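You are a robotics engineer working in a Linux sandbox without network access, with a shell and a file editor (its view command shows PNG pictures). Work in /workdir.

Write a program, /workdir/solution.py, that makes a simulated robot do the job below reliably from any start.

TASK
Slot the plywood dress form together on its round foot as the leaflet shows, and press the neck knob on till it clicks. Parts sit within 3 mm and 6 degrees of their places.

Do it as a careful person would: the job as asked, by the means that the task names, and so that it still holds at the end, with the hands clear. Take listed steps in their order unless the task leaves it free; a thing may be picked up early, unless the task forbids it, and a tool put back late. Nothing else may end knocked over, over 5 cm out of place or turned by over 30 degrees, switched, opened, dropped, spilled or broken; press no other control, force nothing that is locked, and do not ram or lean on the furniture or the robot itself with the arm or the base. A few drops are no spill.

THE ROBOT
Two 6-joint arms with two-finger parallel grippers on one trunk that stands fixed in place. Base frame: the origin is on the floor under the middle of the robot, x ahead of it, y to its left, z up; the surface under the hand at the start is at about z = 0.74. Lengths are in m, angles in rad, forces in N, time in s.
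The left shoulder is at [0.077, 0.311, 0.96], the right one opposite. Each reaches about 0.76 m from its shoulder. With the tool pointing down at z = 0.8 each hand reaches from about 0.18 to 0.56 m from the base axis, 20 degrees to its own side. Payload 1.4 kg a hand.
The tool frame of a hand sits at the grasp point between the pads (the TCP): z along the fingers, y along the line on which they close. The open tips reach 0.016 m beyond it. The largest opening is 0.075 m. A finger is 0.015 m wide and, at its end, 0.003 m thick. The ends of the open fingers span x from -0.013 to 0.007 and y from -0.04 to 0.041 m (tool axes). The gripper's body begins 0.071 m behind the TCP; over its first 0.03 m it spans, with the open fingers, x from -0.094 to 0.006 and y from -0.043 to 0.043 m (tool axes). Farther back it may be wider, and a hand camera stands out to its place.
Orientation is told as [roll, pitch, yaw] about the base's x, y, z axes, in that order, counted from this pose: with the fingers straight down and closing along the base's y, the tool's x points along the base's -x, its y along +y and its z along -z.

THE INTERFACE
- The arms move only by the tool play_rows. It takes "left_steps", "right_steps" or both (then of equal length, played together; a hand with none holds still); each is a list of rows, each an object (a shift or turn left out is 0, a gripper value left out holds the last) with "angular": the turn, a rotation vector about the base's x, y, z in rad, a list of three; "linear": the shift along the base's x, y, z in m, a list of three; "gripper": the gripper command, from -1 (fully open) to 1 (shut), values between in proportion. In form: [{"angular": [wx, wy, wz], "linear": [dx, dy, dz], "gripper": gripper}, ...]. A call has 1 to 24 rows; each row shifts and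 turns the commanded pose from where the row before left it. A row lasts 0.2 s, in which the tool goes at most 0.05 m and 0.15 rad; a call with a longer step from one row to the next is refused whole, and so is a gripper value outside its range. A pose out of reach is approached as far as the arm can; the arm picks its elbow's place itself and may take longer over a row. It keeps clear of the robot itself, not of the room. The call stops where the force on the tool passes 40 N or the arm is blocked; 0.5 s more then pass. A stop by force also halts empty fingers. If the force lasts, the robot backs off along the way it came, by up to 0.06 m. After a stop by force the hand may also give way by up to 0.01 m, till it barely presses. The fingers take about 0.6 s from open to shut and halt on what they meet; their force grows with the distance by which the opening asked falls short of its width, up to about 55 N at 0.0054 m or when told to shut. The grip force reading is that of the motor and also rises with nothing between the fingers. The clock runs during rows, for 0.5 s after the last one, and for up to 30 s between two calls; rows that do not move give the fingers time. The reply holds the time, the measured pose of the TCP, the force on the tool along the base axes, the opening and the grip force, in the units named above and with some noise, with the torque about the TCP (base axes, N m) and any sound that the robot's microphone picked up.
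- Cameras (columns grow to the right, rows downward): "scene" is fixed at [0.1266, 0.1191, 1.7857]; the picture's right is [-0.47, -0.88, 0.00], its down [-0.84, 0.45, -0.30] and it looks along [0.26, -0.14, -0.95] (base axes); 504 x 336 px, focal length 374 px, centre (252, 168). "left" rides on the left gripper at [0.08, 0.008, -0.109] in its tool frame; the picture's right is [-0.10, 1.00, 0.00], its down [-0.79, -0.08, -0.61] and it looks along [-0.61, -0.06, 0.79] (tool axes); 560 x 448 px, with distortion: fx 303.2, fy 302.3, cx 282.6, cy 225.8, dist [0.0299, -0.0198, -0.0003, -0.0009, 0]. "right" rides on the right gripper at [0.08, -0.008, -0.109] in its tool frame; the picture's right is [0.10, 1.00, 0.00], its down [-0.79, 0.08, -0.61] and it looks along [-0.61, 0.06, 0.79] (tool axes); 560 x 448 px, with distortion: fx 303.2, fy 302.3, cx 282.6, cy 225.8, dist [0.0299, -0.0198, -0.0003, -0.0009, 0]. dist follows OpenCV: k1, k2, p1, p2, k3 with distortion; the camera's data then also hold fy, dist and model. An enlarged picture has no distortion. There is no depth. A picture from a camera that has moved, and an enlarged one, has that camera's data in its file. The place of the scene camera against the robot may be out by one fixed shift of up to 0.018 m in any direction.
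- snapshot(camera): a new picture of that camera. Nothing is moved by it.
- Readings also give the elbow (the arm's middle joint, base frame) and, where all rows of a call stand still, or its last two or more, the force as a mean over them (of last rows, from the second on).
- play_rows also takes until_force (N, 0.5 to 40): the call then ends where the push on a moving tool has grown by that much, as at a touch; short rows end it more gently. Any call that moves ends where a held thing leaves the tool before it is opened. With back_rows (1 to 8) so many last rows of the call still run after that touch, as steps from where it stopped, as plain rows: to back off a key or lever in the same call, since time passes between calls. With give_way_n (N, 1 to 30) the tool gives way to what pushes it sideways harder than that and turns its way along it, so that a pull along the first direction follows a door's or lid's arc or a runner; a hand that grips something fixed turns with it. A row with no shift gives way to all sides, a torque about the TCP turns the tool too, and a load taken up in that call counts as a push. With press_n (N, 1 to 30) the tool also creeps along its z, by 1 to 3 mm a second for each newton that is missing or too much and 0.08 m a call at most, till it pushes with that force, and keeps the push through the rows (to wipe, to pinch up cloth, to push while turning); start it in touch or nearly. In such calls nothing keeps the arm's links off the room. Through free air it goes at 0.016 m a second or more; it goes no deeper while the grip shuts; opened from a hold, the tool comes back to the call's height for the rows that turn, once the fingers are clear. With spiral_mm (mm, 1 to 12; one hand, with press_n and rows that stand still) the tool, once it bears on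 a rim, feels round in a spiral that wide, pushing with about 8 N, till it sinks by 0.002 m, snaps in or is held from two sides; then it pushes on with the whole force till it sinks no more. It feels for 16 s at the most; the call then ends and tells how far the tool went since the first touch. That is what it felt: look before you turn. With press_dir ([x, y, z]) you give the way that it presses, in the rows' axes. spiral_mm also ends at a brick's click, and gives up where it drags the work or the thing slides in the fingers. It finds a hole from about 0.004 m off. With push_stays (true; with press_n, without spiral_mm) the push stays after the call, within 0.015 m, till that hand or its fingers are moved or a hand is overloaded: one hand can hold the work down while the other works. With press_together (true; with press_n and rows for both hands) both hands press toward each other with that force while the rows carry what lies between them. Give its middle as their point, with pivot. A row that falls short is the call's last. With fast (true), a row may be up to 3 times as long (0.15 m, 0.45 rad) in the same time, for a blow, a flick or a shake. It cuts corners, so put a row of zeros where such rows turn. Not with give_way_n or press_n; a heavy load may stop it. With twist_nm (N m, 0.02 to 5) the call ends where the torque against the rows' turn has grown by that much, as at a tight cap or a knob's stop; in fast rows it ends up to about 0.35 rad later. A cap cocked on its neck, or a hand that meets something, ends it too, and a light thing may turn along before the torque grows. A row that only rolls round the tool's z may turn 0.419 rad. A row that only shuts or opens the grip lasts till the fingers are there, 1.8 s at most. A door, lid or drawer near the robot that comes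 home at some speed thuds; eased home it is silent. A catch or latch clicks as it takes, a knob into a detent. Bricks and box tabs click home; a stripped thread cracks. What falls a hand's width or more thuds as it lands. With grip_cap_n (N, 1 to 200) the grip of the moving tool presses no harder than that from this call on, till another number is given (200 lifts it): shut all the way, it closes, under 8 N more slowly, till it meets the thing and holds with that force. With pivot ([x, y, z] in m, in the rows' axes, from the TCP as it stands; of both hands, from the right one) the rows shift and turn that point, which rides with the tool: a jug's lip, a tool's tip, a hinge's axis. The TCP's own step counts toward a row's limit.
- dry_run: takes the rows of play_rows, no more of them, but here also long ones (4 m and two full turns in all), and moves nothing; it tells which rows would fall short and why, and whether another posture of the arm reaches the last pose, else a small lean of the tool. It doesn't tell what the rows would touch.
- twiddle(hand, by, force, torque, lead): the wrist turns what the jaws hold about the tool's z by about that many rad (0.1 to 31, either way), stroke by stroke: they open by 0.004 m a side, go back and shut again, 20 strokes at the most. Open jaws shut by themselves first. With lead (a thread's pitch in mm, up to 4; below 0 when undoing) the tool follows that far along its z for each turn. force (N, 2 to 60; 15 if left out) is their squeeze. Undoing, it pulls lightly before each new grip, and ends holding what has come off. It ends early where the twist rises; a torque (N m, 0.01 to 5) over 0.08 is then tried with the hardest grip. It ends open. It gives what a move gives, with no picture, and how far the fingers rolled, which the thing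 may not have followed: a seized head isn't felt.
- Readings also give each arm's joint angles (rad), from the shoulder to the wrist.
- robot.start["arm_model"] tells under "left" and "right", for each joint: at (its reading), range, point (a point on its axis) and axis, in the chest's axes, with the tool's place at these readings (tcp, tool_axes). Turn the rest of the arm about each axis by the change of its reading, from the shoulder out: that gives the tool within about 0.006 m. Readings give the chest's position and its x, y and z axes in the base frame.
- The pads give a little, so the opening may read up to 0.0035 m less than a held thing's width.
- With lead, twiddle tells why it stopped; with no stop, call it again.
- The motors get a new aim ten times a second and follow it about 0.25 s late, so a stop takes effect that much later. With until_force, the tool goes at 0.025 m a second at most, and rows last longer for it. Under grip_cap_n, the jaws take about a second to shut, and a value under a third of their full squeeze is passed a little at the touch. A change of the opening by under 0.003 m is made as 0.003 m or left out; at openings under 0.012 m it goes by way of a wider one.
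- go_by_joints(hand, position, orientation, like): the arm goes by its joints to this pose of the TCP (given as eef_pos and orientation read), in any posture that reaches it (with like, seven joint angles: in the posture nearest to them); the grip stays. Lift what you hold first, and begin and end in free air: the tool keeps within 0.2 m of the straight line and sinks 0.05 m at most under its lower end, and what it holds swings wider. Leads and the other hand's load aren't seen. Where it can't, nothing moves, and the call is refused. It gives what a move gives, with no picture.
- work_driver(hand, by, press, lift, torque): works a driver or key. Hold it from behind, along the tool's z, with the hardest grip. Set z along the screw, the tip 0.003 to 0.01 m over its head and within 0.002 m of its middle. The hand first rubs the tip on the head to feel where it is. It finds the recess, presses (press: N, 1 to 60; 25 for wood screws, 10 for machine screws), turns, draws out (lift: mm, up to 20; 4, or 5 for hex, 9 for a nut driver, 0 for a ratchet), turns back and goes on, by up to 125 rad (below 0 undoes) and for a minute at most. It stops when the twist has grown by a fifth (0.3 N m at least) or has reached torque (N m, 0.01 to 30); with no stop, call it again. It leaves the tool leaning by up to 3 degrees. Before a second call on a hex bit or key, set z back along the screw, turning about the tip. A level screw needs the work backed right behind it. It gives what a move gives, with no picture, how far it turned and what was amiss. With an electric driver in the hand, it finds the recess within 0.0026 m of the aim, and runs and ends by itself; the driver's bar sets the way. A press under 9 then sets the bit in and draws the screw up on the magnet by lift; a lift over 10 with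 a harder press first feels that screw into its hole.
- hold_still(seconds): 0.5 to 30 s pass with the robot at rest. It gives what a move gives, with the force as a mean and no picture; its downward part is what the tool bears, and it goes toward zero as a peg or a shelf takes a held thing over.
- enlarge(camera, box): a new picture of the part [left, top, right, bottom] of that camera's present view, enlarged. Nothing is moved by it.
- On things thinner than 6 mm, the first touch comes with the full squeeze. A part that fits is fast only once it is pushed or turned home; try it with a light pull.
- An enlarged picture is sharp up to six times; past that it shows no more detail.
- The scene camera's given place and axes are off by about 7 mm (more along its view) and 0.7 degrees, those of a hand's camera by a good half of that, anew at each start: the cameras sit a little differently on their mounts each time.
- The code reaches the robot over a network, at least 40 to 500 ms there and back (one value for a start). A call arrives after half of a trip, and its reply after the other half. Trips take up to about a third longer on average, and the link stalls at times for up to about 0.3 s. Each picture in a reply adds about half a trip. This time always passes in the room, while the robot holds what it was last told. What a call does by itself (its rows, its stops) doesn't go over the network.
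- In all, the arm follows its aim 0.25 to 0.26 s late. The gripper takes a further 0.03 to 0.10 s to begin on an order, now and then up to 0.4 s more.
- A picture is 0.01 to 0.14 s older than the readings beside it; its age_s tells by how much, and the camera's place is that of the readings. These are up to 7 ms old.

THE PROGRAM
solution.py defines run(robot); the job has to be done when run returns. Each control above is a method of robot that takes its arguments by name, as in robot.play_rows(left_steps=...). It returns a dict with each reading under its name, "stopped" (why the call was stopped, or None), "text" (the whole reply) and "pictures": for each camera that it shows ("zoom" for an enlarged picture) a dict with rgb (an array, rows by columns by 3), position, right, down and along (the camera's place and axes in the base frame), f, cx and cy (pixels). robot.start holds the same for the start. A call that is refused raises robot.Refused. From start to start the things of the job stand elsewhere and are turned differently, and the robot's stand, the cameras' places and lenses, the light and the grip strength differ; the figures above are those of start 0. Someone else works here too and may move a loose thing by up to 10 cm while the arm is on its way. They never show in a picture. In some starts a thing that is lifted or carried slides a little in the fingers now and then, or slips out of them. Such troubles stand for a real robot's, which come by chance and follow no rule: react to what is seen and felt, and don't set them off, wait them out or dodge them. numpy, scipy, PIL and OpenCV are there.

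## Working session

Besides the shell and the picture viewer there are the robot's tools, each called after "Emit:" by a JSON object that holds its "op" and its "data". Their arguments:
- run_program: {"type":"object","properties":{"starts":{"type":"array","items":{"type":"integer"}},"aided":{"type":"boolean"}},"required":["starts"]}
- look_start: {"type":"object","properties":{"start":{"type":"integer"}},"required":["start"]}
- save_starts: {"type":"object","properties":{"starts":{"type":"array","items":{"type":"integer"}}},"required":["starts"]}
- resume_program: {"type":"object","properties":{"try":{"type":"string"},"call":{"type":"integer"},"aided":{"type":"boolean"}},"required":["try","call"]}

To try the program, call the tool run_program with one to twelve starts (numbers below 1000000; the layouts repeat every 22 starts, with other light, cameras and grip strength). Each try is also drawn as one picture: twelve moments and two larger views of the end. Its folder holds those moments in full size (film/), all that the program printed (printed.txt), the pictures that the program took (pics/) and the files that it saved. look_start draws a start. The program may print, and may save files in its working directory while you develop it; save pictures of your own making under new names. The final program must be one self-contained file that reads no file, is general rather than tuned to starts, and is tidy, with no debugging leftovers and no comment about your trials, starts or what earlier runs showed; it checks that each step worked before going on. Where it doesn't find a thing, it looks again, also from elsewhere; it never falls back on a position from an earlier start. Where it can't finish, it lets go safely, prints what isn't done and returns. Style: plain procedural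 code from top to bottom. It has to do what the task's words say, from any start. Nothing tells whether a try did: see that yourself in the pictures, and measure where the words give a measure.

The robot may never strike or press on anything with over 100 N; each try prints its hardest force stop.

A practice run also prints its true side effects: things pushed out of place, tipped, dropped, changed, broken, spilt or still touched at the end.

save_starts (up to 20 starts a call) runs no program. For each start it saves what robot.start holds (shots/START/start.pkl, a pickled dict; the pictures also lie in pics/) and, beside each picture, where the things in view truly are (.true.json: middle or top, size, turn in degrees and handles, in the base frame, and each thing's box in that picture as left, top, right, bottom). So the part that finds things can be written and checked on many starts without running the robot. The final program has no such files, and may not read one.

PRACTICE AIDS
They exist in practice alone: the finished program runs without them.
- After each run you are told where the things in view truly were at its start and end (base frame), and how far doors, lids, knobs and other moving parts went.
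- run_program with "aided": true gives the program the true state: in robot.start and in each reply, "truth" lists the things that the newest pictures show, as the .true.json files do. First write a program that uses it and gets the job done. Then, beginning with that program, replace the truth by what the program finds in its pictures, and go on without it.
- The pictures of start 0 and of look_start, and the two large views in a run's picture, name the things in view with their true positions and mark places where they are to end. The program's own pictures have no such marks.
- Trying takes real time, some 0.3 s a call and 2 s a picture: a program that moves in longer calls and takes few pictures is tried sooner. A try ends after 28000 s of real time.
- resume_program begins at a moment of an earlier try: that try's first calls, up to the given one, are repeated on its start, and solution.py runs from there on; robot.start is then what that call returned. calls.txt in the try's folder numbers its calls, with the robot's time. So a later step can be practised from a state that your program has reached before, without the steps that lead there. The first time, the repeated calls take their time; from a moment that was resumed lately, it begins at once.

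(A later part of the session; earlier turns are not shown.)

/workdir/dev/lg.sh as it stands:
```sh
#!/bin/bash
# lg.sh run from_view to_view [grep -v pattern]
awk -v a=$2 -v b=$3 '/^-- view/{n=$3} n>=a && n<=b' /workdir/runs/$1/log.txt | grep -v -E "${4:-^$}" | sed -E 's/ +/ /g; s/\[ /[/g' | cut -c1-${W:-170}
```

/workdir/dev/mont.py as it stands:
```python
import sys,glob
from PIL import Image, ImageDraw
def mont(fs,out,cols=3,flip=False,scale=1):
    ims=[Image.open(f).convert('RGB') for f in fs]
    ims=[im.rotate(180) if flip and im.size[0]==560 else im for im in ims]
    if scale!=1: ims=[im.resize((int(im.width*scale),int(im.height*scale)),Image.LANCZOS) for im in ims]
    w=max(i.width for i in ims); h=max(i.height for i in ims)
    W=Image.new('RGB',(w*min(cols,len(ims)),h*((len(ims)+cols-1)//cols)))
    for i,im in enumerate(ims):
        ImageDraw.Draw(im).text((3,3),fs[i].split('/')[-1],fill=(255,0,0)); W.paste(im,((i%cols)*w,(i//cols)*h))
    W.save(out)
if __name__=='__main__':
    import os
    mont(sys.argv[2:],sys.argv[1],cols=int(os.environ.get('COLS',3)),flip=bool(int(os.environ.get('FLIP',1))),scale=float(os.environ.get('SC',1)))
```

Emit:
{"op": "run_program", "data": {"starts": [80014,80015,80016,80017,80018,80019,80020,80021,80022,80023,80024,80025]}}

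```text
start 80014: the program ran to its end; ended at 1057 s after 625 calls; force stops 0; side effects: none; picture: runs/035_start80014/film.png
truly, at the start (base frame, m): weighted round foot middle [0.468, 0.033, 0.751], turned 66.0 degrees; short skirt panel middle [0.46, 0.295, 0.799], turned -95.0 degrees; tall skirt panel middle [0.615, 0.282, 0.811], turned -95.0 degrees; wide bodice panel middle [0.544, 0.338, 0.792], turned -95.0 degrees; narrow bodice panel middle [0.536, 0.237, 0.78], turned -95.0 degrees; large hoop middle [0.615, -0.211, 0.758], turned -91.0 degrees; middle hoop middle [0.474, -0.261, 0.758], turned -91.0 degrees; small hoop middle [0.505, -0.134, 0.758], turned -91.0 degrees; neck knob middle [0.547, -0.323, 0.761], turned -170.0 degrees; dress panel board middle [0.52, 0.29, 0.75], turned -95.0 degrees; cardboard base middle [0.566, -0.428, 0.745], turned 91.0 degrees
truly, at the end (base frame, m): weighted round foot middle [0.469, 0.032, 0.751], turned 84.0 degrees; short skirt panel middle [0.469, 0.033, 0.801], turned -96.0 degrees; tall skirt panel middle [0.47, 0.033, 0.813], turned 174.0 degrees; wide bodice panel middle [0.47, 0.033, 0.896], turned -96.0 degrees; narrow bodice panel middle [0.473, 0.032, 0.908], turned 174.0 degrees; large hoop middle [0.469, 0.033, 0.78], turned -74.0 degrees; middle hoop middle [0.469, 0.032, 0.806], turned 26.0 degrees; small hoop middle [0.469, 0.033, 0.83], turned -129.0 degrees; neck knob middle [0.469, 0.033, 0.941], turned -111.0 degrees; cardboard base middle [0.566, -0.428, 0.745], turned 91.0 degrees; dress panel board middle [0.52, 0.29, 0.75], turned -95.0 degrees; dress hoop board middle [0.545, -0.2, 0.748], turned -91.0 degrees
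[v0 c0] SAY [('short skirt', 'carry', 0.3), ('small hoop', 'carry', 0.6), ('knob', 'carry', 0.4)]
[v13 c41] SAY DROP short skirt [475.44 238.68 873.21]
[v13 c44] setback: the short skirt slipped out of the fingers
[v36 c131] SAY turned 20
[v113 c333] SAY DROP small hoop [497.23 -87.16 924.81]
[v113 c336] setback: the small hoop slipped out of the fingers
[v177 c529] SAY DROP knob [ 546.23 -294.37 1009.96]
[v177 c532] setback: the knob slipped out of the fingers
[v198 c622] done: the knob has clicked
views 198 calls 625 real 1082 sim 1056.5

start 80015: the program ran to its end; ended at 826 s after 410 calls; force stops 0; side effects: none; picture: runs/035_start80015/film.png
truly, at the start (base frame, m): weighted round foot middle [0.498, 0.057, 0.751], turned 1.0 degrees; short skirt panel middle [0.47, 0.282, 0.799], turned -93.0 degrees; tall skirt panel middle [0.625, 0.272, 0.811], turned -93.0 degrees; wide bodice panel middle [0.553, 0.327, 0.792], turned -93.0 degrees; narrow bodice panel middle [0.547, 0.225, 0.78], turned -93.0 degrees; large hoop middle [0.6, -0.213, 0.758], turned -91.0 degrees; middle hoop middle [0.459, -0.264, 0.758], turned -91.0 degrees; small hoop middle [0.491, -0.137, 0.758], turned -91.0 degrees; neck knob middle [0.564, -0.042, 0.753], turned 168.0 degrees; dress hoop board middle [0.53, -0.202, 0.748], turned -91.0 degrees; dress panel board middle [0.53, 0.278, 0.75], turned -93.0 degrees
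truly, at the end (base frame, m): weighted round foot middle [0.498, 0.057, 0.751], turned 1.0 degrees; short skirt panel middle [0.522, 0.278, 0.762], turned -93.0 degrees; tall skirt panel middle [0.625, 0.272, 0.811], turned -93.0 degrees; wide bodice panel middle [0.553, 0.327, 0.792], turned -93.0 degrees; narrow bodice panel middle [0.547, 0.225, 0.78], turned -93.0 degrees; large hoop middle [0.6, -0.213, 0.758], turned -91.0 degrees; middle hoop middle [0.459, -0.264, 0.758], turned -91.0 degrees; small hoop middle [0.491, -0.137, 0.758], turned -91.0 degrees; neck knob middle [0.354, 0.013, 0.753], turned -31.0 degrees; cardboard base middle [0.507, -0.443, 0.745], turned 97.0 degrees; dress panel board middle [0.53, 0.278, 0.75], turned -93.0 degrees; dress hoop board middle [0.53, -0.202, 0.748], turned -91.0 degrees
[v0 c0] SAY [('short skirt', 'lift', 0.8), ('narrow bodice', 'carry', 0.5)]
[v11 c49] SETDOWN knob [0.35 0.02 0.75] 1
[v18 c71] SAY DROP short skirt [459.81 290.08 820.96]
[v18 c74] setback: the short skirt slipped out of the fingers
[v21 c95] setback: there is no way to take the short skirt
[v24 c116] setback: there is no way to take the short skirt
[v27 c137] setback: there is no way to take the short skirt
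[v30 c158] setback: there is no way to take the short skirt
[v33 c179] setback: there is no way to take the short skirt
[v36 c200] setback: there is no way to take the short skirt
[v39 c221] setback: there is no way to take the short skirt
[v42 c242] setback: there is no way to take the short skirt
[v45 c263] setback: there is no way to take the short skirt
[v48 c284] setback: there is no way to take the short skirt
[v51 c305] setback: there is no way to take the short skirt
[v54 c326] setback: there is no way to take the short skirt
[v57 c347] setback: there is no way to take the short skirt
[v60 c368] setback: there is no way to take the short skirt
[v63 c389] setback: there is no way to take the short skirt
[v66 c408] not done: not in its seat: short skirt, tall skirt, large hoop, middle hoop, small hoop, wide bodice, narrow bodice, knob
[v66 c408] not done: the knob has not clicked
views 66 calls 410 real 547 sim 826.0

start 80016: the program ran to its end; ended at 1279 s after 640 calls; force stops 0; side effects: none; picture: runs/035_start80016/film.png
truly, at the start (base frame, m): weighted round foot middle [0.538, 0.026, 0.751], turned -83.0 degrees; short skirt panel middle [0.438, 0.265, 0.799], turned -81.0 degrees; tall skirt panel middle [0.591, 0.29, 0.811], turned -81.0 degrees; wide bodice panel middle [0.508, 0.327, 0.792], turned -81.0 degrees; narrow bodice panel middle [0.525, 0.227, 0.78], turned -81.0 degrees; large hoop middle [0.618, -0.217, 0.758], turned -91.0 degrees; middle hoop middle [0.477, -0.267, 0.758], turned -91.0 degrees; small hoop middle [0.509, -0.14, 0.758], turned -91.0 degrees; neck knob middle [0.465, -0.198, 0.761], turned -95.0 degrees; cardboard base middle [0.496, -0.439, 0.745], turned 89.0 degrees; dress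 panel board middle [0.497, 0.275, 0.75], turned -81.0 degrees; dress hoop board middle [0.548, -0.206, 0.748], turned -91.0 degrees
truly, at the end (base frame, m): weighted round foot middle [0.538, 0.026, 0.751], turned -83.0 degrees; short skirt panel middle [0.539, 0.026, 0.801], turned -83.0 degrees; tall skirt panel middle [0.539, 0.026, 0.813], turned -173.0 degrees; wide bodice panel middle [0.539, 0.026, 0.896], turned -83.0 degrees; narrow bodice panel middle [0.543, 0.026, 0.908], turned -173.0 degrees; large hoop middle [0.54, 0.026, 0.78], turned -117.0 degrees; middle hoop middle [0.54, 0.026, 0.806], turned -116.0 degrees; small hoop middle [0.539, 0.026, 0.83], turned -52.0 degrees; neck knob middle [0.539, 0.026, 0.941], turned -95.0 degrees; cardboard base middle [0.496, -0.439, 0.745], turned 89.0 degrees; dress panel board middle [0.496, 0.274, 0.75], turned -81.0 degrees; dress hoop board middle [0.548, -0.206, 0.748], turned -91.0 degrees
[v0 c0] SAY [('short skirt', 'carry', 0.85), ('wide bodice', 'carry', 0.9)]
[v11 c39] SAY DROP short skirt [527.75  56.65 875.46]
[v11 c42] setback: the short skirt slipped out of the fingers
[v125 c343] SAY DROP wide bodice [530.67  32.84 967.19]
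[v125 c346] setback: the wide bodice slipped out of the fingers
[v133 c394] setback: the right hand was held up
[v141 c444] SETDOWN wide bodice [0.35 0.02 0.74] 1
[v207 c637] done: the knob has clicked
views 207 calls 640 real 1179 sim 1278.4

start 80017: the program ran to its end; ended at 1147 s after 636 calls; force stops 0; side effects: none; picture: runs/035_start80017/film.png
truly, at the start (base frame, m): weighted round foot middle [0.466, 0.088, 0.751], turned 70.0 degrees; short skirt panel middle [0.474, 0.344, 0.799], turned -101.0 degrees; tall skirt panel middle [0.626, 0.313, 0.811], turned -101.0 degrees; wide bodice panel middle [0.562, 0.377, 0.792], turned -101.0 degrees; narrow bodice panel middle [0.542, 0.278, 0.78], turned -101.0 degrees; large hoop middle [0.61, -0.165, 0.758], turned -90.0 degrees; middle hoop middle [0.47, -0.217, 0.758], turned -90.0 degrees; small hoop middle [0.5, -0.09, 0.758], turned -90.0 degrees; neck knob middle [0.444, -0.017, 0.757], turned 72.0 degrees; dress panel board middle [0.532, 0.332, 0.75], turned -101.0 degrees; cardboard base middle [0.578, -0.386, 0.745], turned 81.0 degrees; dress hoop board middle [0.54, -0.155, 0.748], turned -90.0 degrees
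truly, at the end (base frame, m): weighted round foot middle [0.466, 0.088, 0.751], turned 88.0 degrees; short skirt panel middle [0.466, 0.088, 0.801], turned -92.0 degrees; tall skirt panel middle [0.467, 0.088, 0.813], turned 178.0 degrees; wide bodice panel middle [0.466, 0.088, 0.896], turned -92.0 degrees; narrow bodice panel middle [0.47, 0.088, 0.908], turned 178.0 degrees; large hoop middle [0.466, 0.089, 0.78], turned -54.0 degrees; middle hoop middle [0.466, 0.089, 0.806], turned -99.0 degrees; small hoop middle [0.466, 0.088, 0.83], turned -33.0 degrees; neck knob middle [0.466, 0.088, 0.941], turned 149.0 degrees; dress panel board middle [0.531, 0.332, 0.75], turned -102.0 degrees; cardboard base middle [0.578, -0.386, 0.745], turned 81.0 degrees; dress hoop board middle [0.54, -0.155, 0.748], turned -90.0 degrees
[v0 c0] SAY [('tall skirt', 'carry', 0.3), ('knob', 'carry', 0.9)]
[v11 c40] SETDOWN knob [0.35 0.02 0.75] 1
[v31 c106] SAY turned 20
[v35 c120] SAY DROP tall skirt [623.52 314.47 953.25]
[v35 c123] setback: the tall skirt slipped out of the fingers
[v81 c263] SETDOWN middle hoop [ 0.35 -0.3   0.75] 7
[v158 c480] SAY DROP knob [ 466.7    32.58 1006.94]
[v158 c483] setback: the knob slipped out of the fingers
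[v169 c543] SETDOWN knob [ 0.35 -0.18  0.75] 12
[v194 c633] done: the knob has clicked
views 194 calls 636 real 1495 sim 1147.4

start 80018: the program ran to its end; ended at 1273 s after 773 calls; force stops 0; side effects: none; picture: runs/035_start80018/film.png
truly, at the start (base frame, m): weighted round foot middle [0.578, 0.062, 0.751], turned 7.0 degrees; short skirt panel middle [0.442, 0.299, 0.799], turned -84.0 degrees; tall skirt panel middle [0.596, 0.316, 0.811], turned -84.0 degrees; wide bodice panel middle [0.516, 0.358, 0.792], turned -84.0 degrees; narrow bodice panel middle [0.527, 0.257, 0.78], turned -84.0 degrees; large hoop middle [0.61, -0.165, 0.758], turned -90.0 degrees; middle hoop middle [0.47, -0.217, 0.758], turned -90.0 degrees; small hoop middle [0.5, -0.09, 0.758], turned -90.0 degrees; neck knob middle [0.551, -0.274, 0.761], turned 84.0 degrees; dress panel board middle [0.502, 0.306, 0.75], turned -84.0 degrees; cardboard base middle [0.575, -0.397, 0.745], turned 71.0 degrees
truly, at the end (base frame, m): weighted round foot middle [0.579, 0.061, 0.751], turned 18.0 degrees; short skirt panel middle [0.579, 0.061, 0.801], turned -72.0 degrees; tall skirt panel middle [0.579, 0.061, 0.813], turned -162.0 degrees; wide bodice panel middle [0.58, 0.062, 0.896], turned -71.0 degrees; narrow bodice panel middle [0.583, 0.062, 0.908], turned -161.0 degrees; large hoop middle [0.579, 0.062, 0.78], turned -49.0 degrees; middle hoop middle [0.578, 0.061, 0.806], turned -34.0 degrees; small hoop middle [0.579, 0.061, 0.83], turned -85.0 degrees; neck knob middle [0.58, 0.061, 0.941], turned 104.0 degrees; dress panel board middle [0.502, 0.306, 0.75], turned -84.0 degrees; cardboard base middle [0.575, -0.397, 0.745], turned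 71.0 degrees; dress hoop board middle [0.54, -0.155, 0.748], turned -90.0 degrees
[v0 c0] SAY [('tall skirt', 'lift', 0.8), ('small hoop', 'lift', 0.8), ('narrow bodice', 'lift', 0.8)]
[v39 c108] SAY turned 12
[v42 c118] SAY DROP tall skirt [586.87 313.39 829.52]
[v42 c121] setback: the tall skirt slipped out of the fingers
[v48 c159] setback: the fingers did not close on the tall skirt as they should
[v55 c204] setback: the fingers did not close on the tall skirt as they should
[v63 c251] SETDOWN tall skirt [0.35 0.06 0.74] 0
[v137 c449] SAY DROP small hoop [488.54 -88.3  776.96]
[v137 c452] setback: the small hoop slipped out of the fingers
[v176 c584] SAY DROP narrow bodice [517.03 257.2  802.81]
[v176 c587] setback: the narrow bodice slipped out of the fingers
[v183 c626] SAY turned 28
[v188 c644] SETDOWN narrow bodice [0.35 0.06 0.74] 1
[v228 c770] done: the knob has clicked
views 228 calls 773 real 1187 sim 1272.6

start 80019: the program ran to its end; ended at 4672 s after 2350 calls; force stops 0; side effects: none; picture: runs/035_start80019/film.png
truly, at the start (base frame, m): weighted round foot middle [0.565, -0.014, 0.751], turned -140.0 degrees; short skirt panel middle [0.467, 0.247, 0.799], turned -91.0 degrees; tall skirt panel middle [0.622, 0.243, 0.811], turned -91.0 degrees; wide bodice panel middle [0.548, 0.295, 0.792], turned -91.0 degrees; narrow bodice panel middle [0.546, 0.193, 0.78], turned -91.0 degrees; large hoop middle [0.61, -0.265, 0.758], turned -90.0 degrees; middle hoop middle [0.47, -0.317, 0.758], turned -90.0 degrees; small hoop middle [0.5, -0.19, 0.758], turned -90.0 degrees; neck knob middle [0.566, -0.375, 0.761], turned -32.0 degrees; cardboard base middle [0.522, -0.496, 0.745], turned 78.0 degrees; dress panel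 board middle [0.527, 0.245, 0.75], turned -91.0 degrees; dress hoop board middle [0.54, -0.255, 0.748], turned -90.0 degrees
truly, at the end (base frame, m): weighted round foot middle [0.568, -0.014, 0.751], turned -166.0 degrees; short skirt panel middle [0.569, -0.014, 0.801], turned -166.0 degrees; tall skirt panel middle [0.568, -0.014, 0.813], turned -77.0 degrees; wide bodice panel middle [0.548, 0.295, 0.792], turned -91.0 degrees; narrow bodice panel middle [0.546, 0.193, 0.78], turned -91.0 degrees; large hoop middle [0.568, -0.013, 0.78], turned -39.0 degrees; middle hoop middle [0.571, -0.029, 0.846], turned -131.0 degrees; small hoop middle [0.5, -0.19, 0.758], turned -90.0 degrees; neck knob middle [0.566, -0.375, 0.761], turned -32.0 degrees; cardboard base middle [0.522, -0.496, 0.745], turned 78.0 degrees; dress panel board middle [0.527, 0.245, 0.75], turned -91.0 degrees; dress hoop board middle [0.54, -0.255, 0.748], turned -90.0 degrees
[v0 c0] SAY [('tall skirt', 'carry', 0.85), ('middle hoop', 'carry', 0.9)]
[v29 c94] SAY turned -28
[v33 c107] SAY DROP tall skirt [578.09  20.88 955.23]
[v33 c110] setback: the tall skirt slipped out of the fingers
[v43 c167] SETDOWN tall skirt [0.39 0.02 0.75] 1
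[v101 c323] SAY DROP middle hoop [563.55 -30.6  927.47]
[v101 c326] setback: the middle hoop slipped out of the fingers
[v141 c473] setback: the middle hoop cannot be found
[v181 c617] setback: the middle hoop cannot be found
[v221 c754] setback: the middle hoop cannot be found
[v261 c897] setback: the middle hoop cannot be found
[v301 c1032] setback: the middle hoop cannot be found
[v341 c1175] setback: the middle hoop cannot be found
[v381 c1320] setback: the middle hoop cannot be found
[v421 c1454] setback: the middle hoop cannot be found
[v461 c1596] setback: the middle hoop cannot be found
[v501 c1741] setback: the middle hoop cannot be found
[v541 c1884] setback: the middle hoop cannot be found
[v581 c2029] setback: the middle hoop cannot be found
[v621 c2174] setback: the middle hoop cannot be found
[v661 c2320] setback: the middle hoop cannot be found
[v665 c2347] not done: not in its seat: middle hoop, small hoop, wide bodice, narrow bodice, knob
[v665 c2347] not done: the knob has not clicked
views 665 calls 2350 real 3192 sim 4671.7

start 80020: the program ran to its end; ended at 1578 s after 835 calls; force stops 0; side effects: none; picture: runs/035_start80020/film.png
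truly, at the start (base frame, m): weighted round foot middle [0.461, 0.086, 0.751], turned 167.0 degrees; short skirt panel middle [0.456, 0.322, 0.799], turned -89.0 degrees; tall skirt panel middle [0.611, 0.323, 0.811], turned -89.0 degrees; wide bodice panel middle [0.536, 0.373, 0.792], turned -89.0 degrees; narrow bodice panel middle [0.537, 0.271, 0.78], turned -89.0 degrees; large hoop middle [0.61, -0.165, 0.758], turned -90.0 degrees; middle hoop middle [0.47, -0.217, 0.758], turned -90.0 degrees; small hoop middle [0.5, -0.09, 0.758], turned -90.0 degrees; neck knob middle [0.441, 0.007, 0.753], turned 156.0 degrees; cardboard base middle [0.516, -0.401, 0.745], turned 75.0 degrees; dress panel board middle [0.516, 0.322, 0.75], turned -89.0 degrees
truly, at the end (base frame, m): weighted round foot middle [0.46, 0.086, 0.751], turned 177.0 degrees; short skirt panel middle [0.461, 0.086, 0.801], turned -93.0 degrees; tall skirt panel middle [0.461, 0.086, 0.813], turned 177.0 degrees; wide bodice panel middle [0.46, 0.086, 0.896], turned -93.0 degrees; narrow bodice panel middle [0.605, 0.154, 0.742], turned -25.0 degrees; large hoop middle [0.46, 0.086, 0.78], turned -65.0 degrees; middle hoop middle [0.461, 0.086, 0.806], turned -134.0 degrees; small hoop middle [0.461, 0.086, 0.83], turned -44.0 degrees; neck knob middle [0.341, -0.098, 0.753], turned -70.0 degrees; cardboard base middle [0.516, -0.401, 0.745], turned 75.0 degrees; dress panel board middle [0.516, 0.322, 0.75], turned -89.0 degrees; dress hoop board middle [0.54, -0.155, 0.748], turned -90.0 degrees
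[v0 c0] SAY [('short skirt', 'carry', 0.55), ('narrow bodice', 'carry', 0.85)]
[v9 c40] SETDOWN knob [ 0.35 -0.1   0.75] 8
[v15 c61] SAY DROP short skirt [486.87 210.56 873.41]
[v15 c64] setback: the short skirt slipped out of the fingers
[v36 c146] SAY turned 12
[v91 c291] SAY stopped in row 6 (right hand): the held thing left the tool; the commanded pose is now the measured one []
[v91 c291] setback: the middle hoop slipped out of the fingers
[v154 c483] SAY DROP narrow bodice [ 482.06   99.07 1013.32]
[v154 c486] setback: the narrow bodice slipped out of the fingers
[v160 c524] setback: there is no way to take the narrow bodice
[v163 c547] setback: there is no way to take the narrow bodice
[v166 c570] setback: there is no way to take the narrow bodice
[v169 c593] setback: there is no way to take the narrow bodice
[v172 c616] setback: there is no way to take the narrow bodice
[v175 c639] setback: there is no way to take the narrow bodice
[v178 c662] setback: there is no way to take the narrow bodice
[v181 c685] setback: there is no way to take the narrow bodice
[v184 c708] setback: there is no way to take the narrow bodice
[v187 c731] setback: there is no way to take the narrow bodice
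[v190 c754] setback: there is no way to take the narrow bodice
[v193 c777] setback: there is no way to take the narrow bodice
[v196 c800] setback: there is no way to take the narrow bodice
[v201 c832] not done: not in its seat: narrow bodice, knob
[v201 c832] not done: the knob has not clicked
views 201 calls 835 real 1408 sim 1578.3

start 80021: the program ran to its end; ended at 1455 s after 761 calls; force stops 0; side effects: none; picture: runs/035_start80021/film.png
truly, at the start (base frame, m): weighted round foot middle [0.487, 0.07, 0.751], turned 27.0 degrees; short skirt panel middle [0.448, 0.314, 0.799], turned -73.0 degrees; tall skirt panel middle [0.597, 0.358, 0.811], turned -73.0 degrees; wide bodice panel middle [0.511, 0.385, 0.792], turned -73.0 degrees; narrow bodice panel middle [0.54, 0.287, 0.78], turned -73.0 degrees; large hoop middle [0.622, -0.167, 0.758], turned -90.0 degrees; middle hoop middle [0.482, -0.219, 0.758], turned -90.0 degrees; small hoop middle [0.512, -0.092, 0.758], turned -90.0 degrees; neck knob middle [0.363, -0.184, 0.753], turned 105.0 degrees; cardboard base middle [0.539, -0.407, 0.745], turned 101.0 degrees; dress panel board middle [0.506, 0.331, 0.75], turned -73.0 degrees
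truly, at the end (base frame, m): weighted round foot middle [0.487, 0.07, 0.751], turned 26.0 degrees; short skirt panel middle [0.487, 0.07, 0.801], turned -153.0 degrees; tall skirt panel middle [0.487, 0.07, 0.813], turned -63.0 degrees; wide bodice panel middle [0.487, 0.07, 0.896], turned -153.0 degrees; narrow bodice panel middle [0.485, 0.073, 0.908], turned -63.0 degrees; large hoop middle [0.488, 0.069, 0.78], turned 175.0 degrees; middle hoop middle [0.487, 0.069, 0.806], turned -96.0 degrees; small hoop middle [0.488, 0.07, 0.83], turned -21.0 degrees; neck knob middle [0.487, 0.07, 0.941], turned 23.0 degrees; dress panel board middle [0.506, 0.331, 0.75], turned -73.0 degrees; cardboard base middle [0.539, -0.407, 0.745], turned 101.0 degrees; dress hoop board middle [0.552, -0.157, 0.748], turned -90.0 degrees
[v0 c0] SAY [('tall skirt', 'carry', 0.55), ('large hoop', 'carry', 0.85), ('knob', 'lift', 0.8)]
[v17 c58] SETDOWN knob [ 0.35 -0.1   0.75] 3
[v39 c124] SAY DROP tall skirt [567.06 217.94 950.16]
[v39 c127] setback: the tall skirt slipped out of the fingers
[v48 c170] SETDOWN tall skirt [0.39 0.1  0.8 ] 65
[v52 c194] setback: the fingers did not close on the tall skirt as they should
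[v100 c350] SETDOWN large hoop [ 0.35 -0.18  0.75] 3
[v104 c371] SAY DROP large hoop [483.76  41.41 905.68]
[v104 c374] setback: the large hoop slipped out of the fingers
[v211 c661] SAY DROP knob [347.35 -98.78 774.12]
[v211 c664] setback: the knob slipped out of the fingers
[v234 c758] done: the knob has clicked
views 234 calls 761 real 1598 sim 1455.2

start 80022: the program ran to its end; ended at 969 s after 583 calls; force stops 0; side effects: none; picture: runs/035_start80022/film.png
truly, at the start (base frame, m): weighted round foot middle [0.518, 0.025, 0.751], turned -72.0 degrees; short skirt panel middle [0.455, 0.262, 0.799], turned -91.0 degrees; tall skirt panel middle [0.61, 0.258, 0.811], turned -91.0 degrees; wide bodice panel middle [0.536, 0.31, 0.792], turned -91.0 degrees; narrow bodice panel middle [0.534, 0.208, 0.78], turned -91.0 degrees; large hoop middle [0.61, -0.215, 0.758], turned -90.0 degrees; middle hoop middle [0.47, -0.267, 0.758], turned -90.0 degrees; small hoop middle [0.5, -0.14, 0.758], turned -90.0 degrees; neck knob middle [0.554, -0.306, 0.761], turned 139.0 degrees; cardboard base middle [0.498, -0.429, 0.745], turned 100.0 degrees; dress panel board middle [0.515, 0.26, 0.75], turned -91.0 degrees; dress hoop board middle [0.54, -0.205, 0.748], turned -90.0 degrees
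truly, at the end (base frame, m): weighted round foot middle [0.518, 0.025, 0.751], turned -72.0 degrees; short skirt panel middle [0.517, 0.025, 0.801], turned -162.0 degrees; tall skirt panel middle [0.517, 0.026, 0.813], turned -73.0 degrees; wide bodice panel middle [0.517, 0.026, 0.896], turned -162.0 degrees; narrow bodice panel middle [0.516, 0.029, 0.908], turned -72.0 degrees; large hoop middle [0.517, 0.025, 0.78], turned -40.0 degrees; middle hoop middle [0.517, 0.025, 0.806], turned -15.0 degrees; small hoop middle [0.517, 0.026, 0.83], turned -45.0 degrees; neck knob middle [0.517, 0.026, 0.941], turned -147.0 degrees; cardboard base middle [0.498, -0.429, 0.745], turned 100.0 degrees; dress panel board middle [0.514, 0.26, 0.75], turned -91.0 degrees; dress hoop board middle [0.54, -0.205, 0.748], turned -90.0 degrees
[v0 c0] SAY [('large hoop', 'lift', 0.8), ('wide bodice', 'lift', 0.8), ('knob', 'carry', 0.65)]
[v50 c149] SAY DROP large hoop [ 611.66 -213.35  776.99]
[v50 c152] setback: the large hoop slipped out of the fingers
[v111 c337] SAY DROP wide bodice [530.79 314.41 812.57]
[v111 c340] setback: the wide bodice slipped out of the fingers
[v119 c378] SETDOWN wide bodice [0.35 0.02 0.74] 1
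[v160 c492] SAY DROP knob [ 566.43 -110.47 1015.07]
[v160 c495] setback: the knob slipped out of the fingers
[v181 c580] done: the knob has clicked
views 181 calls 583 real 980 sim 969.3

start 80023: the program ran to its end; ended at 855 s after 511 calls; force stops 0; side effects: none; picture: runs/035_start80023/film.png
truly, at the start (base frame, m): weighted round foot middle [0.476, 0.0, 0.751], turned -79.0 degrees; short skirt panel middle [0.457, 0.272, 0.799], turned -88.0 degrees; tall skirt panel middle [0.612, 0.277, 0.811], turned -88.0 degrees; wide bodice panel middle [0.536, 0.325, 0.792], turned -88.0 degrees; narrow bodice panel middle [0.539, 0.223, 0.78], turned -88.0 degrees; large hoop middle [0.616, -0.223, 0.758], turned -90.0 degrees; middle hoop middle [0.476, -0.274, 0.758], turned -90.0 degrees; small hoop middle [0.507, -0.147, 0.758], turned -90.0 degrees; neck knob middle [0.571, -0.312, 0.761], turned -125.0 degrees; dress hoop board middle [0.546, -0.212, 0.748], turned -90.0 degrees; cardboard base middle [0.503, -0.433, 0.745], turned 79.0 degrees; dress panel board middle [0.517, 0.274, 0.75], turned -88.0 degrees
truly, at the end (base frame, m): weighted round foot middle [0.476, 0.0, 0.751], turned -79.0 degrees; short skirt panel middle [0.476, 0.0, 0.801], turned -169.0 degrees; tall skirt panel middle [0.476, 0.0, 0.813], turned -79.0 degrees; wide bodice panel middle [0.476, 0.0, 0.896], turned -169.0 degrees; narrow bodice panel middle [0.476, 0.004, 0.908], turned -78.0 degrees; large hoop middle [0.476, -0.001, 0.78], turned -22.0 degrees; middle hoop middle [0.476, -0.001, 0.806], turned -22.0 degrees; small hoop middle [0.476, -0.001, 0.83], turned -32.0 degrees; neck knob middle [0.477, 0.0, 0.941], turned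 -60.0 degrees; cardboard base middle [0.503, -0.433, 0.745], turned 79.0 degrees; dress panel board middle [0.517, 0.274, 0.75], turned -88.0 degrees; dress hoop board middle [0.546, -0.212, 0.748], turned -90.0 degrees
[v0 c0] SAY [('small hoop', 'carry', 0.9), ('wide bodice', 'carry', 0.2), ('narrow bodice', 'carry', 0.2)]
[v85 c240] SAY DROP small hoop [477.32   0.2  929.18]
[v85 c243] setback: the small hoop slipped out of the fingers
[v92 c283] SAY DROP wide bodice [541.18 327.08 889.72]
[v92 c286] setback: the wide bodice slipped out of the fingers
[v116 c366] SAY DROP narrow bodice [556.18 221.9  910.9 ]
[v116 c369] setback: the narrow bodice slipped out of the fingers
[v158 c508] done: the knob has clicked
views 158 calls 511 real 873 sim 855.2

start 80024: the program ran to its end; ended at 1602 s after 962 calls; force stops 0; side effects: none; picture: runs/035_start80024/film.png
truly, at the start (base frame, m): weighted round foot middle [0.531, 0.041, 0.751], turned -117.0 degrees; short skirt panel middle [0.469, 0.301, 0.799], turned -100.0 degrees; tall skirt panel middle [0.622, 0.273, 0.811], turned -100.0 degrees; wide bodice panel middle [0.557, 0.336, 0.792], turned -100.0 degrees; narrow bodice panel middle [0.539, 0.236, 0.78], turned -100.0 degrees; large hoop middle [0.605, -0.212, 0.758], turned -89.0 degrees; middle hoop middle [0.466, -0.266, 0.758], turned -89.0 degrees; small hoop middle [0.494, -0.139, 0.758], turned -89.0 degrees; neck knob middle [0.362, -0.289, 0.753], turned -15.0 degrees; dress panel board middle [0.528, 0.29, 0.75], turned -100.0 degrees; cardboard base middle [0.622, -0.46, 0.745], turned 95.0 degrees
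truly, at the end (base frame, m): weighted round foot middle [0.531, 0.039, 0.751], turned -70.0 degrees; short skirt panel middle [0.531, 0.04, 0.801], turned 109.0 degrees; tall skirt panel middle [0.531, 0.04, 0.813], turned 20.0 degrees; wide bodice panel middle [0.531, 0.04, 0.896], turned -71.0 degrees; narrow bodice panel middle [0.534, 0.041, 0.908], turned -161.0 degrees; large hoop middle [0.531, 0.04, 0.78], turned -43.0 degrees; middle hoop middle [0.531, 0.04, 0.806], turned -95.0 degrees; small hoop middle [0.531, 0.04, 0.83], turned -43.0 degrees; neck knob middle [0.531, 0.04, 0.941], turned 80.0 degrees; dress panel board middle [0.53, 0.298, 0.75], turned -103.0 degrees; dress hoop board middle [0.535, -0.203, 0.748], turned -89.0 degrees; cardboard base middle [0.622, -0.46, 0.745], turned 95.0 degrees
[v0 c0] SAY [('short skirt', 'carry', 0.1), ('tall skirt', 'carry', 0.1)]
[v24 c65] SETDOWN knob [0.35 0.02 0.75] 1
[v30 c86] SAY DROP short skirt [469.57 308.61 869.81]
[v30 c89] setback: the short skirt slipped out of the fingers
[v36 c123] setback: the fingers did not close on the short skirt as they should
[v42 c156] setback: the fingers did not close on the short skirt as they should
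[v50 c201] SETDOWN short skirt [0.35 0.1  0.74] 2
[v54 c218] setback: the fingers did not close on the short skirt as they should
[v61 c258] setback: the fingers did not close on the short skirt as they should
[v68 c298] setback: the fingers did not close on the short skirt as they should
[v72 c328] setback: the short skirt is not where it was
[v101 c425] SAY turned 48
[v105 c440] SAY DROP tall skirt [625.96 284.71 867.24]
[v105 c443] setback: the tall skirt slipped out of the fingers
[v113 c488] SETDOWN tall skirt [0.35 0.14 0.75] 1
[v172 c657] SAY stopped in row 5 (right hand): the held thing left the tool; the commanded pose is now the measured one []
[v172 c657] setback: the middle hoop slipped out of the fingers
[v277 c960] done: the knob has clicked
views 277 calls 963 real 1532 sim 1602.2

start 80025: the program ran to its end; ended at 1203 s after 715 calls; force stops 0; side effects: none; picture: runs/035_start80025/film.png
truly, at the start (base frame, m): weighted round foot middle [0.47, 0.026, 0.751], turned 142.0 degrees; short skirt panel middle [0.454, 0.256, 0.799], turned -91.0 degrees; tall skirt panel middle [0.609, 0.252, 0.811], turned -91.0 degrees; wide bodice panel middle [0.535, 0.304, 0.792], turned -91.0 degrees; narrow bodice panel middle [0.533, 0.202, 0.78], turned -91.0 degrees; large hoop middle [0.61, -0.215, 0.758], turned -90.0 degrees; middle hoop middle [0.47, -0.267, 0.758], turned -90.0 degrees; small hoop middle [0.5, -0.14, 0.758], turned -90.0 degrees; neck knob middle [0.588, -0.327, 0.761], turned -84.0 degrees; dress panel board middle [0.514, 0.254, 0.75], turned -91.0 degrees; cardboard base middle [0.584, -0.457, 0.745], turned 74.0 degrees; dress hoop board middle [0.54, -0.205, 0.748], turned -90.0 degrees
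truly, at the end (base frame, m): weighted round foot middle [0.473, 0.027, 0.751], turned 120.0 degrees; short skirt panel middle [0.473, 0.027, 0.801], turned -150.0 degrees; tall skirt panel middle [0.473, 0.027, 0.813], turned -60.0 degrees; wide bodice panel middle [0.473, 0.027, 0.896], turned 30.0 degrees; narrow bodice panel middle [0.472, 0.03, 0.908], turned -60.0 degrees; large hoop middle [0.473, 0.026, 0.78], turned -2.0 degrees; middle hoop middle [0.473, 0.027, 0.806], turned -102.0 degrees; small hoop middle [0.473, 0.028, 0.83], turned -22.0 degrees; neck knob middle [0.473, 0.027, 0.941], turned -61.0 degrees; dress panel board middle [0.514, 0.254, 0.75], turned -91.0 degrees; cardboard base middle [0.584, -0.457, 0.745], turned 74.0 degrees; dress hoop board middle [0.54, -0.205, 0.748], turned -90.0 degrees
[v0 c0] SAY [('middle hoop', 'carry', 0.3), ('wide bodice', 'carry', 0.65), ('knob', 'carry', 0.2)]
[v29 c91] SAY turned -24
[v67 c170] setback: the tall skirt would not go into its seat
[v119 c302] SAY DROP middle hoop [ 486.52 -242.97  929.65]
[v119 c305] setback: the middle hoop slipped out of the fingers
[v166 c449] SAY DROP wide bodice [528.76 166.66 963.74]
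[v166 c452] setback: the wide bodice slipped out of the fingers
[v174 c492] SETDOWN wide bodice [0.39 0.06 0.76] 65
[v219 c614] SAY DROP knob [ 609.62 -324.81  897.65]
[v219 c617] setback: the knob slipped out of the fingers
[v241 c712] done: the knob has clicked
views 241 calls 715 real 1276 sim 1202.6
```

```bash
cd /workdir/runs; ls 035_start80015 | head -3; FLIP=0 COLS=3 SC=1 python3 ../dev/mont.py /tmp/m1.png 035_start80015/v019.jpg 035_start80015/v020.jpg 035_start80015/v021.jpg 035_start80019/v102.jpg 035_start80019/v103.jpg 035_start80019/v104.jpg 035_start80019/v105.jpg 035_start80020/v159.jpg 035_start80020/v160.jpg; ../dev/lg.sh 035_start80019 101 108 'play' | cut -c1-330
```

```text
calls.txt
film
film.png
-- view 101 right f=668 call 320 t=557
 saw middle hoop n1 sup 1.11 col 1.00 share 0.87 off [0.99 -0.2 -0.64] [0.59 -0.02 0.21]
SAY DROP middle hoop [563.55 -30.6 927.47]
setback: the middle hoop slipped out of the fingers
-- view 102 right f=736 call 332 t=569
 saw foot n1 sup 0.93 col 0.83 share 0.39 off [-0.07 0.1 -0.18] [0.2 -2.31 0.22]
 saw short skirt n3 sup 0.71 col 0.37 share 0.35 off [0.08 0.01 -0. ] [-0.02 -0.17 -0. ]
 saw tall skirt n3 sup 0.68 col 0.65 share 0.55 off [0.11 0.1 -0.04] [0.05 0.04 -0.08]
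 saw large hoop n1 sup 1.06 col 0.94 share 0.57 off [0.07 -0.12 0.01] [0.17 -0.14 -0.04]
-- view 103 left f=716 call 339 t=578
 saw foot n1 sup 0.97 col 0.92 share 0.39 off [0.01 0.16 0.06] [-0.17 0.79 0.45]
 saw short skirt n3 sup 0.82 col 0.88 share 0.42 off [0.17 -0.14 0.28] [0.27 0.1 -0.01]
 saw tall skirt n3 sup 0.75 col 0.85 share 0.56 off [0.3 -0.29 0.32] [0.08 -0.16 -0.25]
 saw large hoop n1 sup 1.06 col 0.92 share 0.73 off [-0.14 -0.02 0.02] [-0.2 -0.11 -0.02]
-- view 104 right f=716 call 346 t=588
 saw short skirt n2 sup 0.66 col 0.23 share 0.30 off [-0.13 -0.06 0. ] [-0.12 -0.31 0.03]
 saw tall skirt n2 sup 0.67 col 0.60 share 0.53 off [-0.05 0.05 -0.28] [-0.01 -0.14 -0.27]
 saw large hoop n1 sup 0.98 col 0.90 share 0.30 off [0.03 0.04 -0.12] [0.1 -0.05 -0.09]
 no middle hoop [(0.13, 0.39, 0.57), (0.2, 0.43, 0.63), (0.23, 0.34, 0.68), (0.22, 0.25, 0.95), (0.27, 0.27, 0.95), (0.23, 0.3, 0.92), (0.16, 0.43, 0.59), (0.18, 0.35, 0.
-- view 105 left f=713 call 353 t=613
 saw short skirt n1 sup 0.90 col 0.87 share 0.43 off [0.09 -0.03 -0.01] [-0.11 -0.73 -0.63]
 saw tall skirt n2 sup 0.77 col 0.83 share 0.55 off [0.05 -0.13 0.06] [-0.38 -0.47 -0.57]
 saw large hoop n1 sup 1.02 col 0.95 share 0.44 off [-0.14 0.07 0.01] [0.04 -0.44 -0.28]
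 no middle hoop [(0.14, 0.22, 0.64), (0.15, 0.19, 0.63), (0.19, 0.19, 0.7), (0.29, 0.35, 0.89), (0.17, 1.0, 0.99), (0.12, 1.0, 0.98), (0.22, 0.21, 0.64), (0.29, 0.22, 0.6
-- view 106 right f=516 call 360 t=634
 saw foot n1 sup 0.90 col 0.60 share 0.36 off [0.03 -0.13 0.03] [0.55 0.53 1.05]
 saw short skirt n2 sup 0.84 col 1.00 share 0.35 off [-0.06 -0.04 0.32] [-0.35 0.16 0.32]
 saw tall skirt n2 sup 0.75 col 0.52 share 0.53 off [0.12 -0.13 -0.11] [0.33 0.33 0.12]
 saw large hoop n1 sup 1.00 col 0.91 share 0.59 off [-0.06 -0.02 -0.17] [0.03 -0.18 -0.27]
 saw small hoop n1 sup 1.06 col 1.00 share 0.18 off [-0.05 -0.1 -0.29] [-1.6 0.62 -0.33]
 saw panel board n2 sup 0.66 col 1.00 share 0.17 off [0.21 -0.12 -0.09] [-1.06 0.48 -0.65]
 saw hoop board n2 sup 0.63 col 1.00 share 0.29 off [0.04 -0.65 0.02] [0.3 0.56 -0.04]
 no middle hoop [(0.67, 0.79, 0.41), (0.65, 0.72, 0.43), (0.98, 0.28, 0.31), (0.0, 0.0, 0.0), (0.25, 0.44, 0.39), (0.59, 0.77, 0.39), (0.42, 0.6, 0.46), (0.73, 0.3, 0.14)
-- view 107 scene f=1644 call 361 t=638
 saw foot n2 sup 0.65 col 0.67 share 0.25 off [0. -0.01 0.01] [-0.17 0.07 0.01]
 saw large hoop n2 sup 0.72 col 0.80 share 0.21 off [-0.04 -0.25 -0.12] [0.15 -0.56 0.1 ]
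 MISS small hoop n2 sup 0.38 col 0.96 share 0.52 off [-1.29 -0.38 0.61] [-0.43 -0.2 -0.1 ]
 saw panel board n1 sup 1.00 col 1.00 share 0.27 off [0.02 -0.73 0.11] [0.43 0.15 0.12]
 MISS hoop board n2 sup 0.39 col 0.98 share 0.29 off [-0.14 0.36 0.19] [-0.45 -0.3 0.03]
-- view 108 left f=518 call 368 t=648
 saw foot n2 sup 0.82 col 0.87 share 0.42 off [-0.03 -0.12 -0.47] [1.21 0.9 0.39]
 saw short skirt n2 sup 0.83 col 0.93 share 0.39 off [-0.1 0.16 -0.37] [0.09 -0.32 -0.43]
 saw tall skirt n2 sup 0.62 col 0.85 share 0.39 off [-0.01 -0.24 0.07] [0.14 -0.28 -0.52]
 saw large hoop n1 sup 0.97 col 0.94 share 0.72 off [-0.06 -0.09 0.03] [0.03 -0.24 -0.29]
 saw narrow bodice n1 sup 0.95 col 0.99 share 0.25 off [-0.09 0.14 0.28] [-0.26 -0. -0.19]
 saw panel board n2 sup 0.71 col 0.93 share 0.30 off [0.13 -0.54 0.47] [-0.21 0.27 -0.01]
 saw hoop board n1 sup 1.00 col 1.00 share 0.12 off [-0.04 0.02 0.3 ] [0.05 -0.21 0.05]
 no middle hoop [(0.0, 0.0, 0.0), (0.56, 0.44, 0.36), (0.72, 1.0, 0.65), (0.0, 0.0, 0.0), (0.0, 0.0, 0.0), (0.54, 0.36, 0.38), (0.48, 0.76, 0.4), (0.0, 0.0, 0.0)] 0.5s
```

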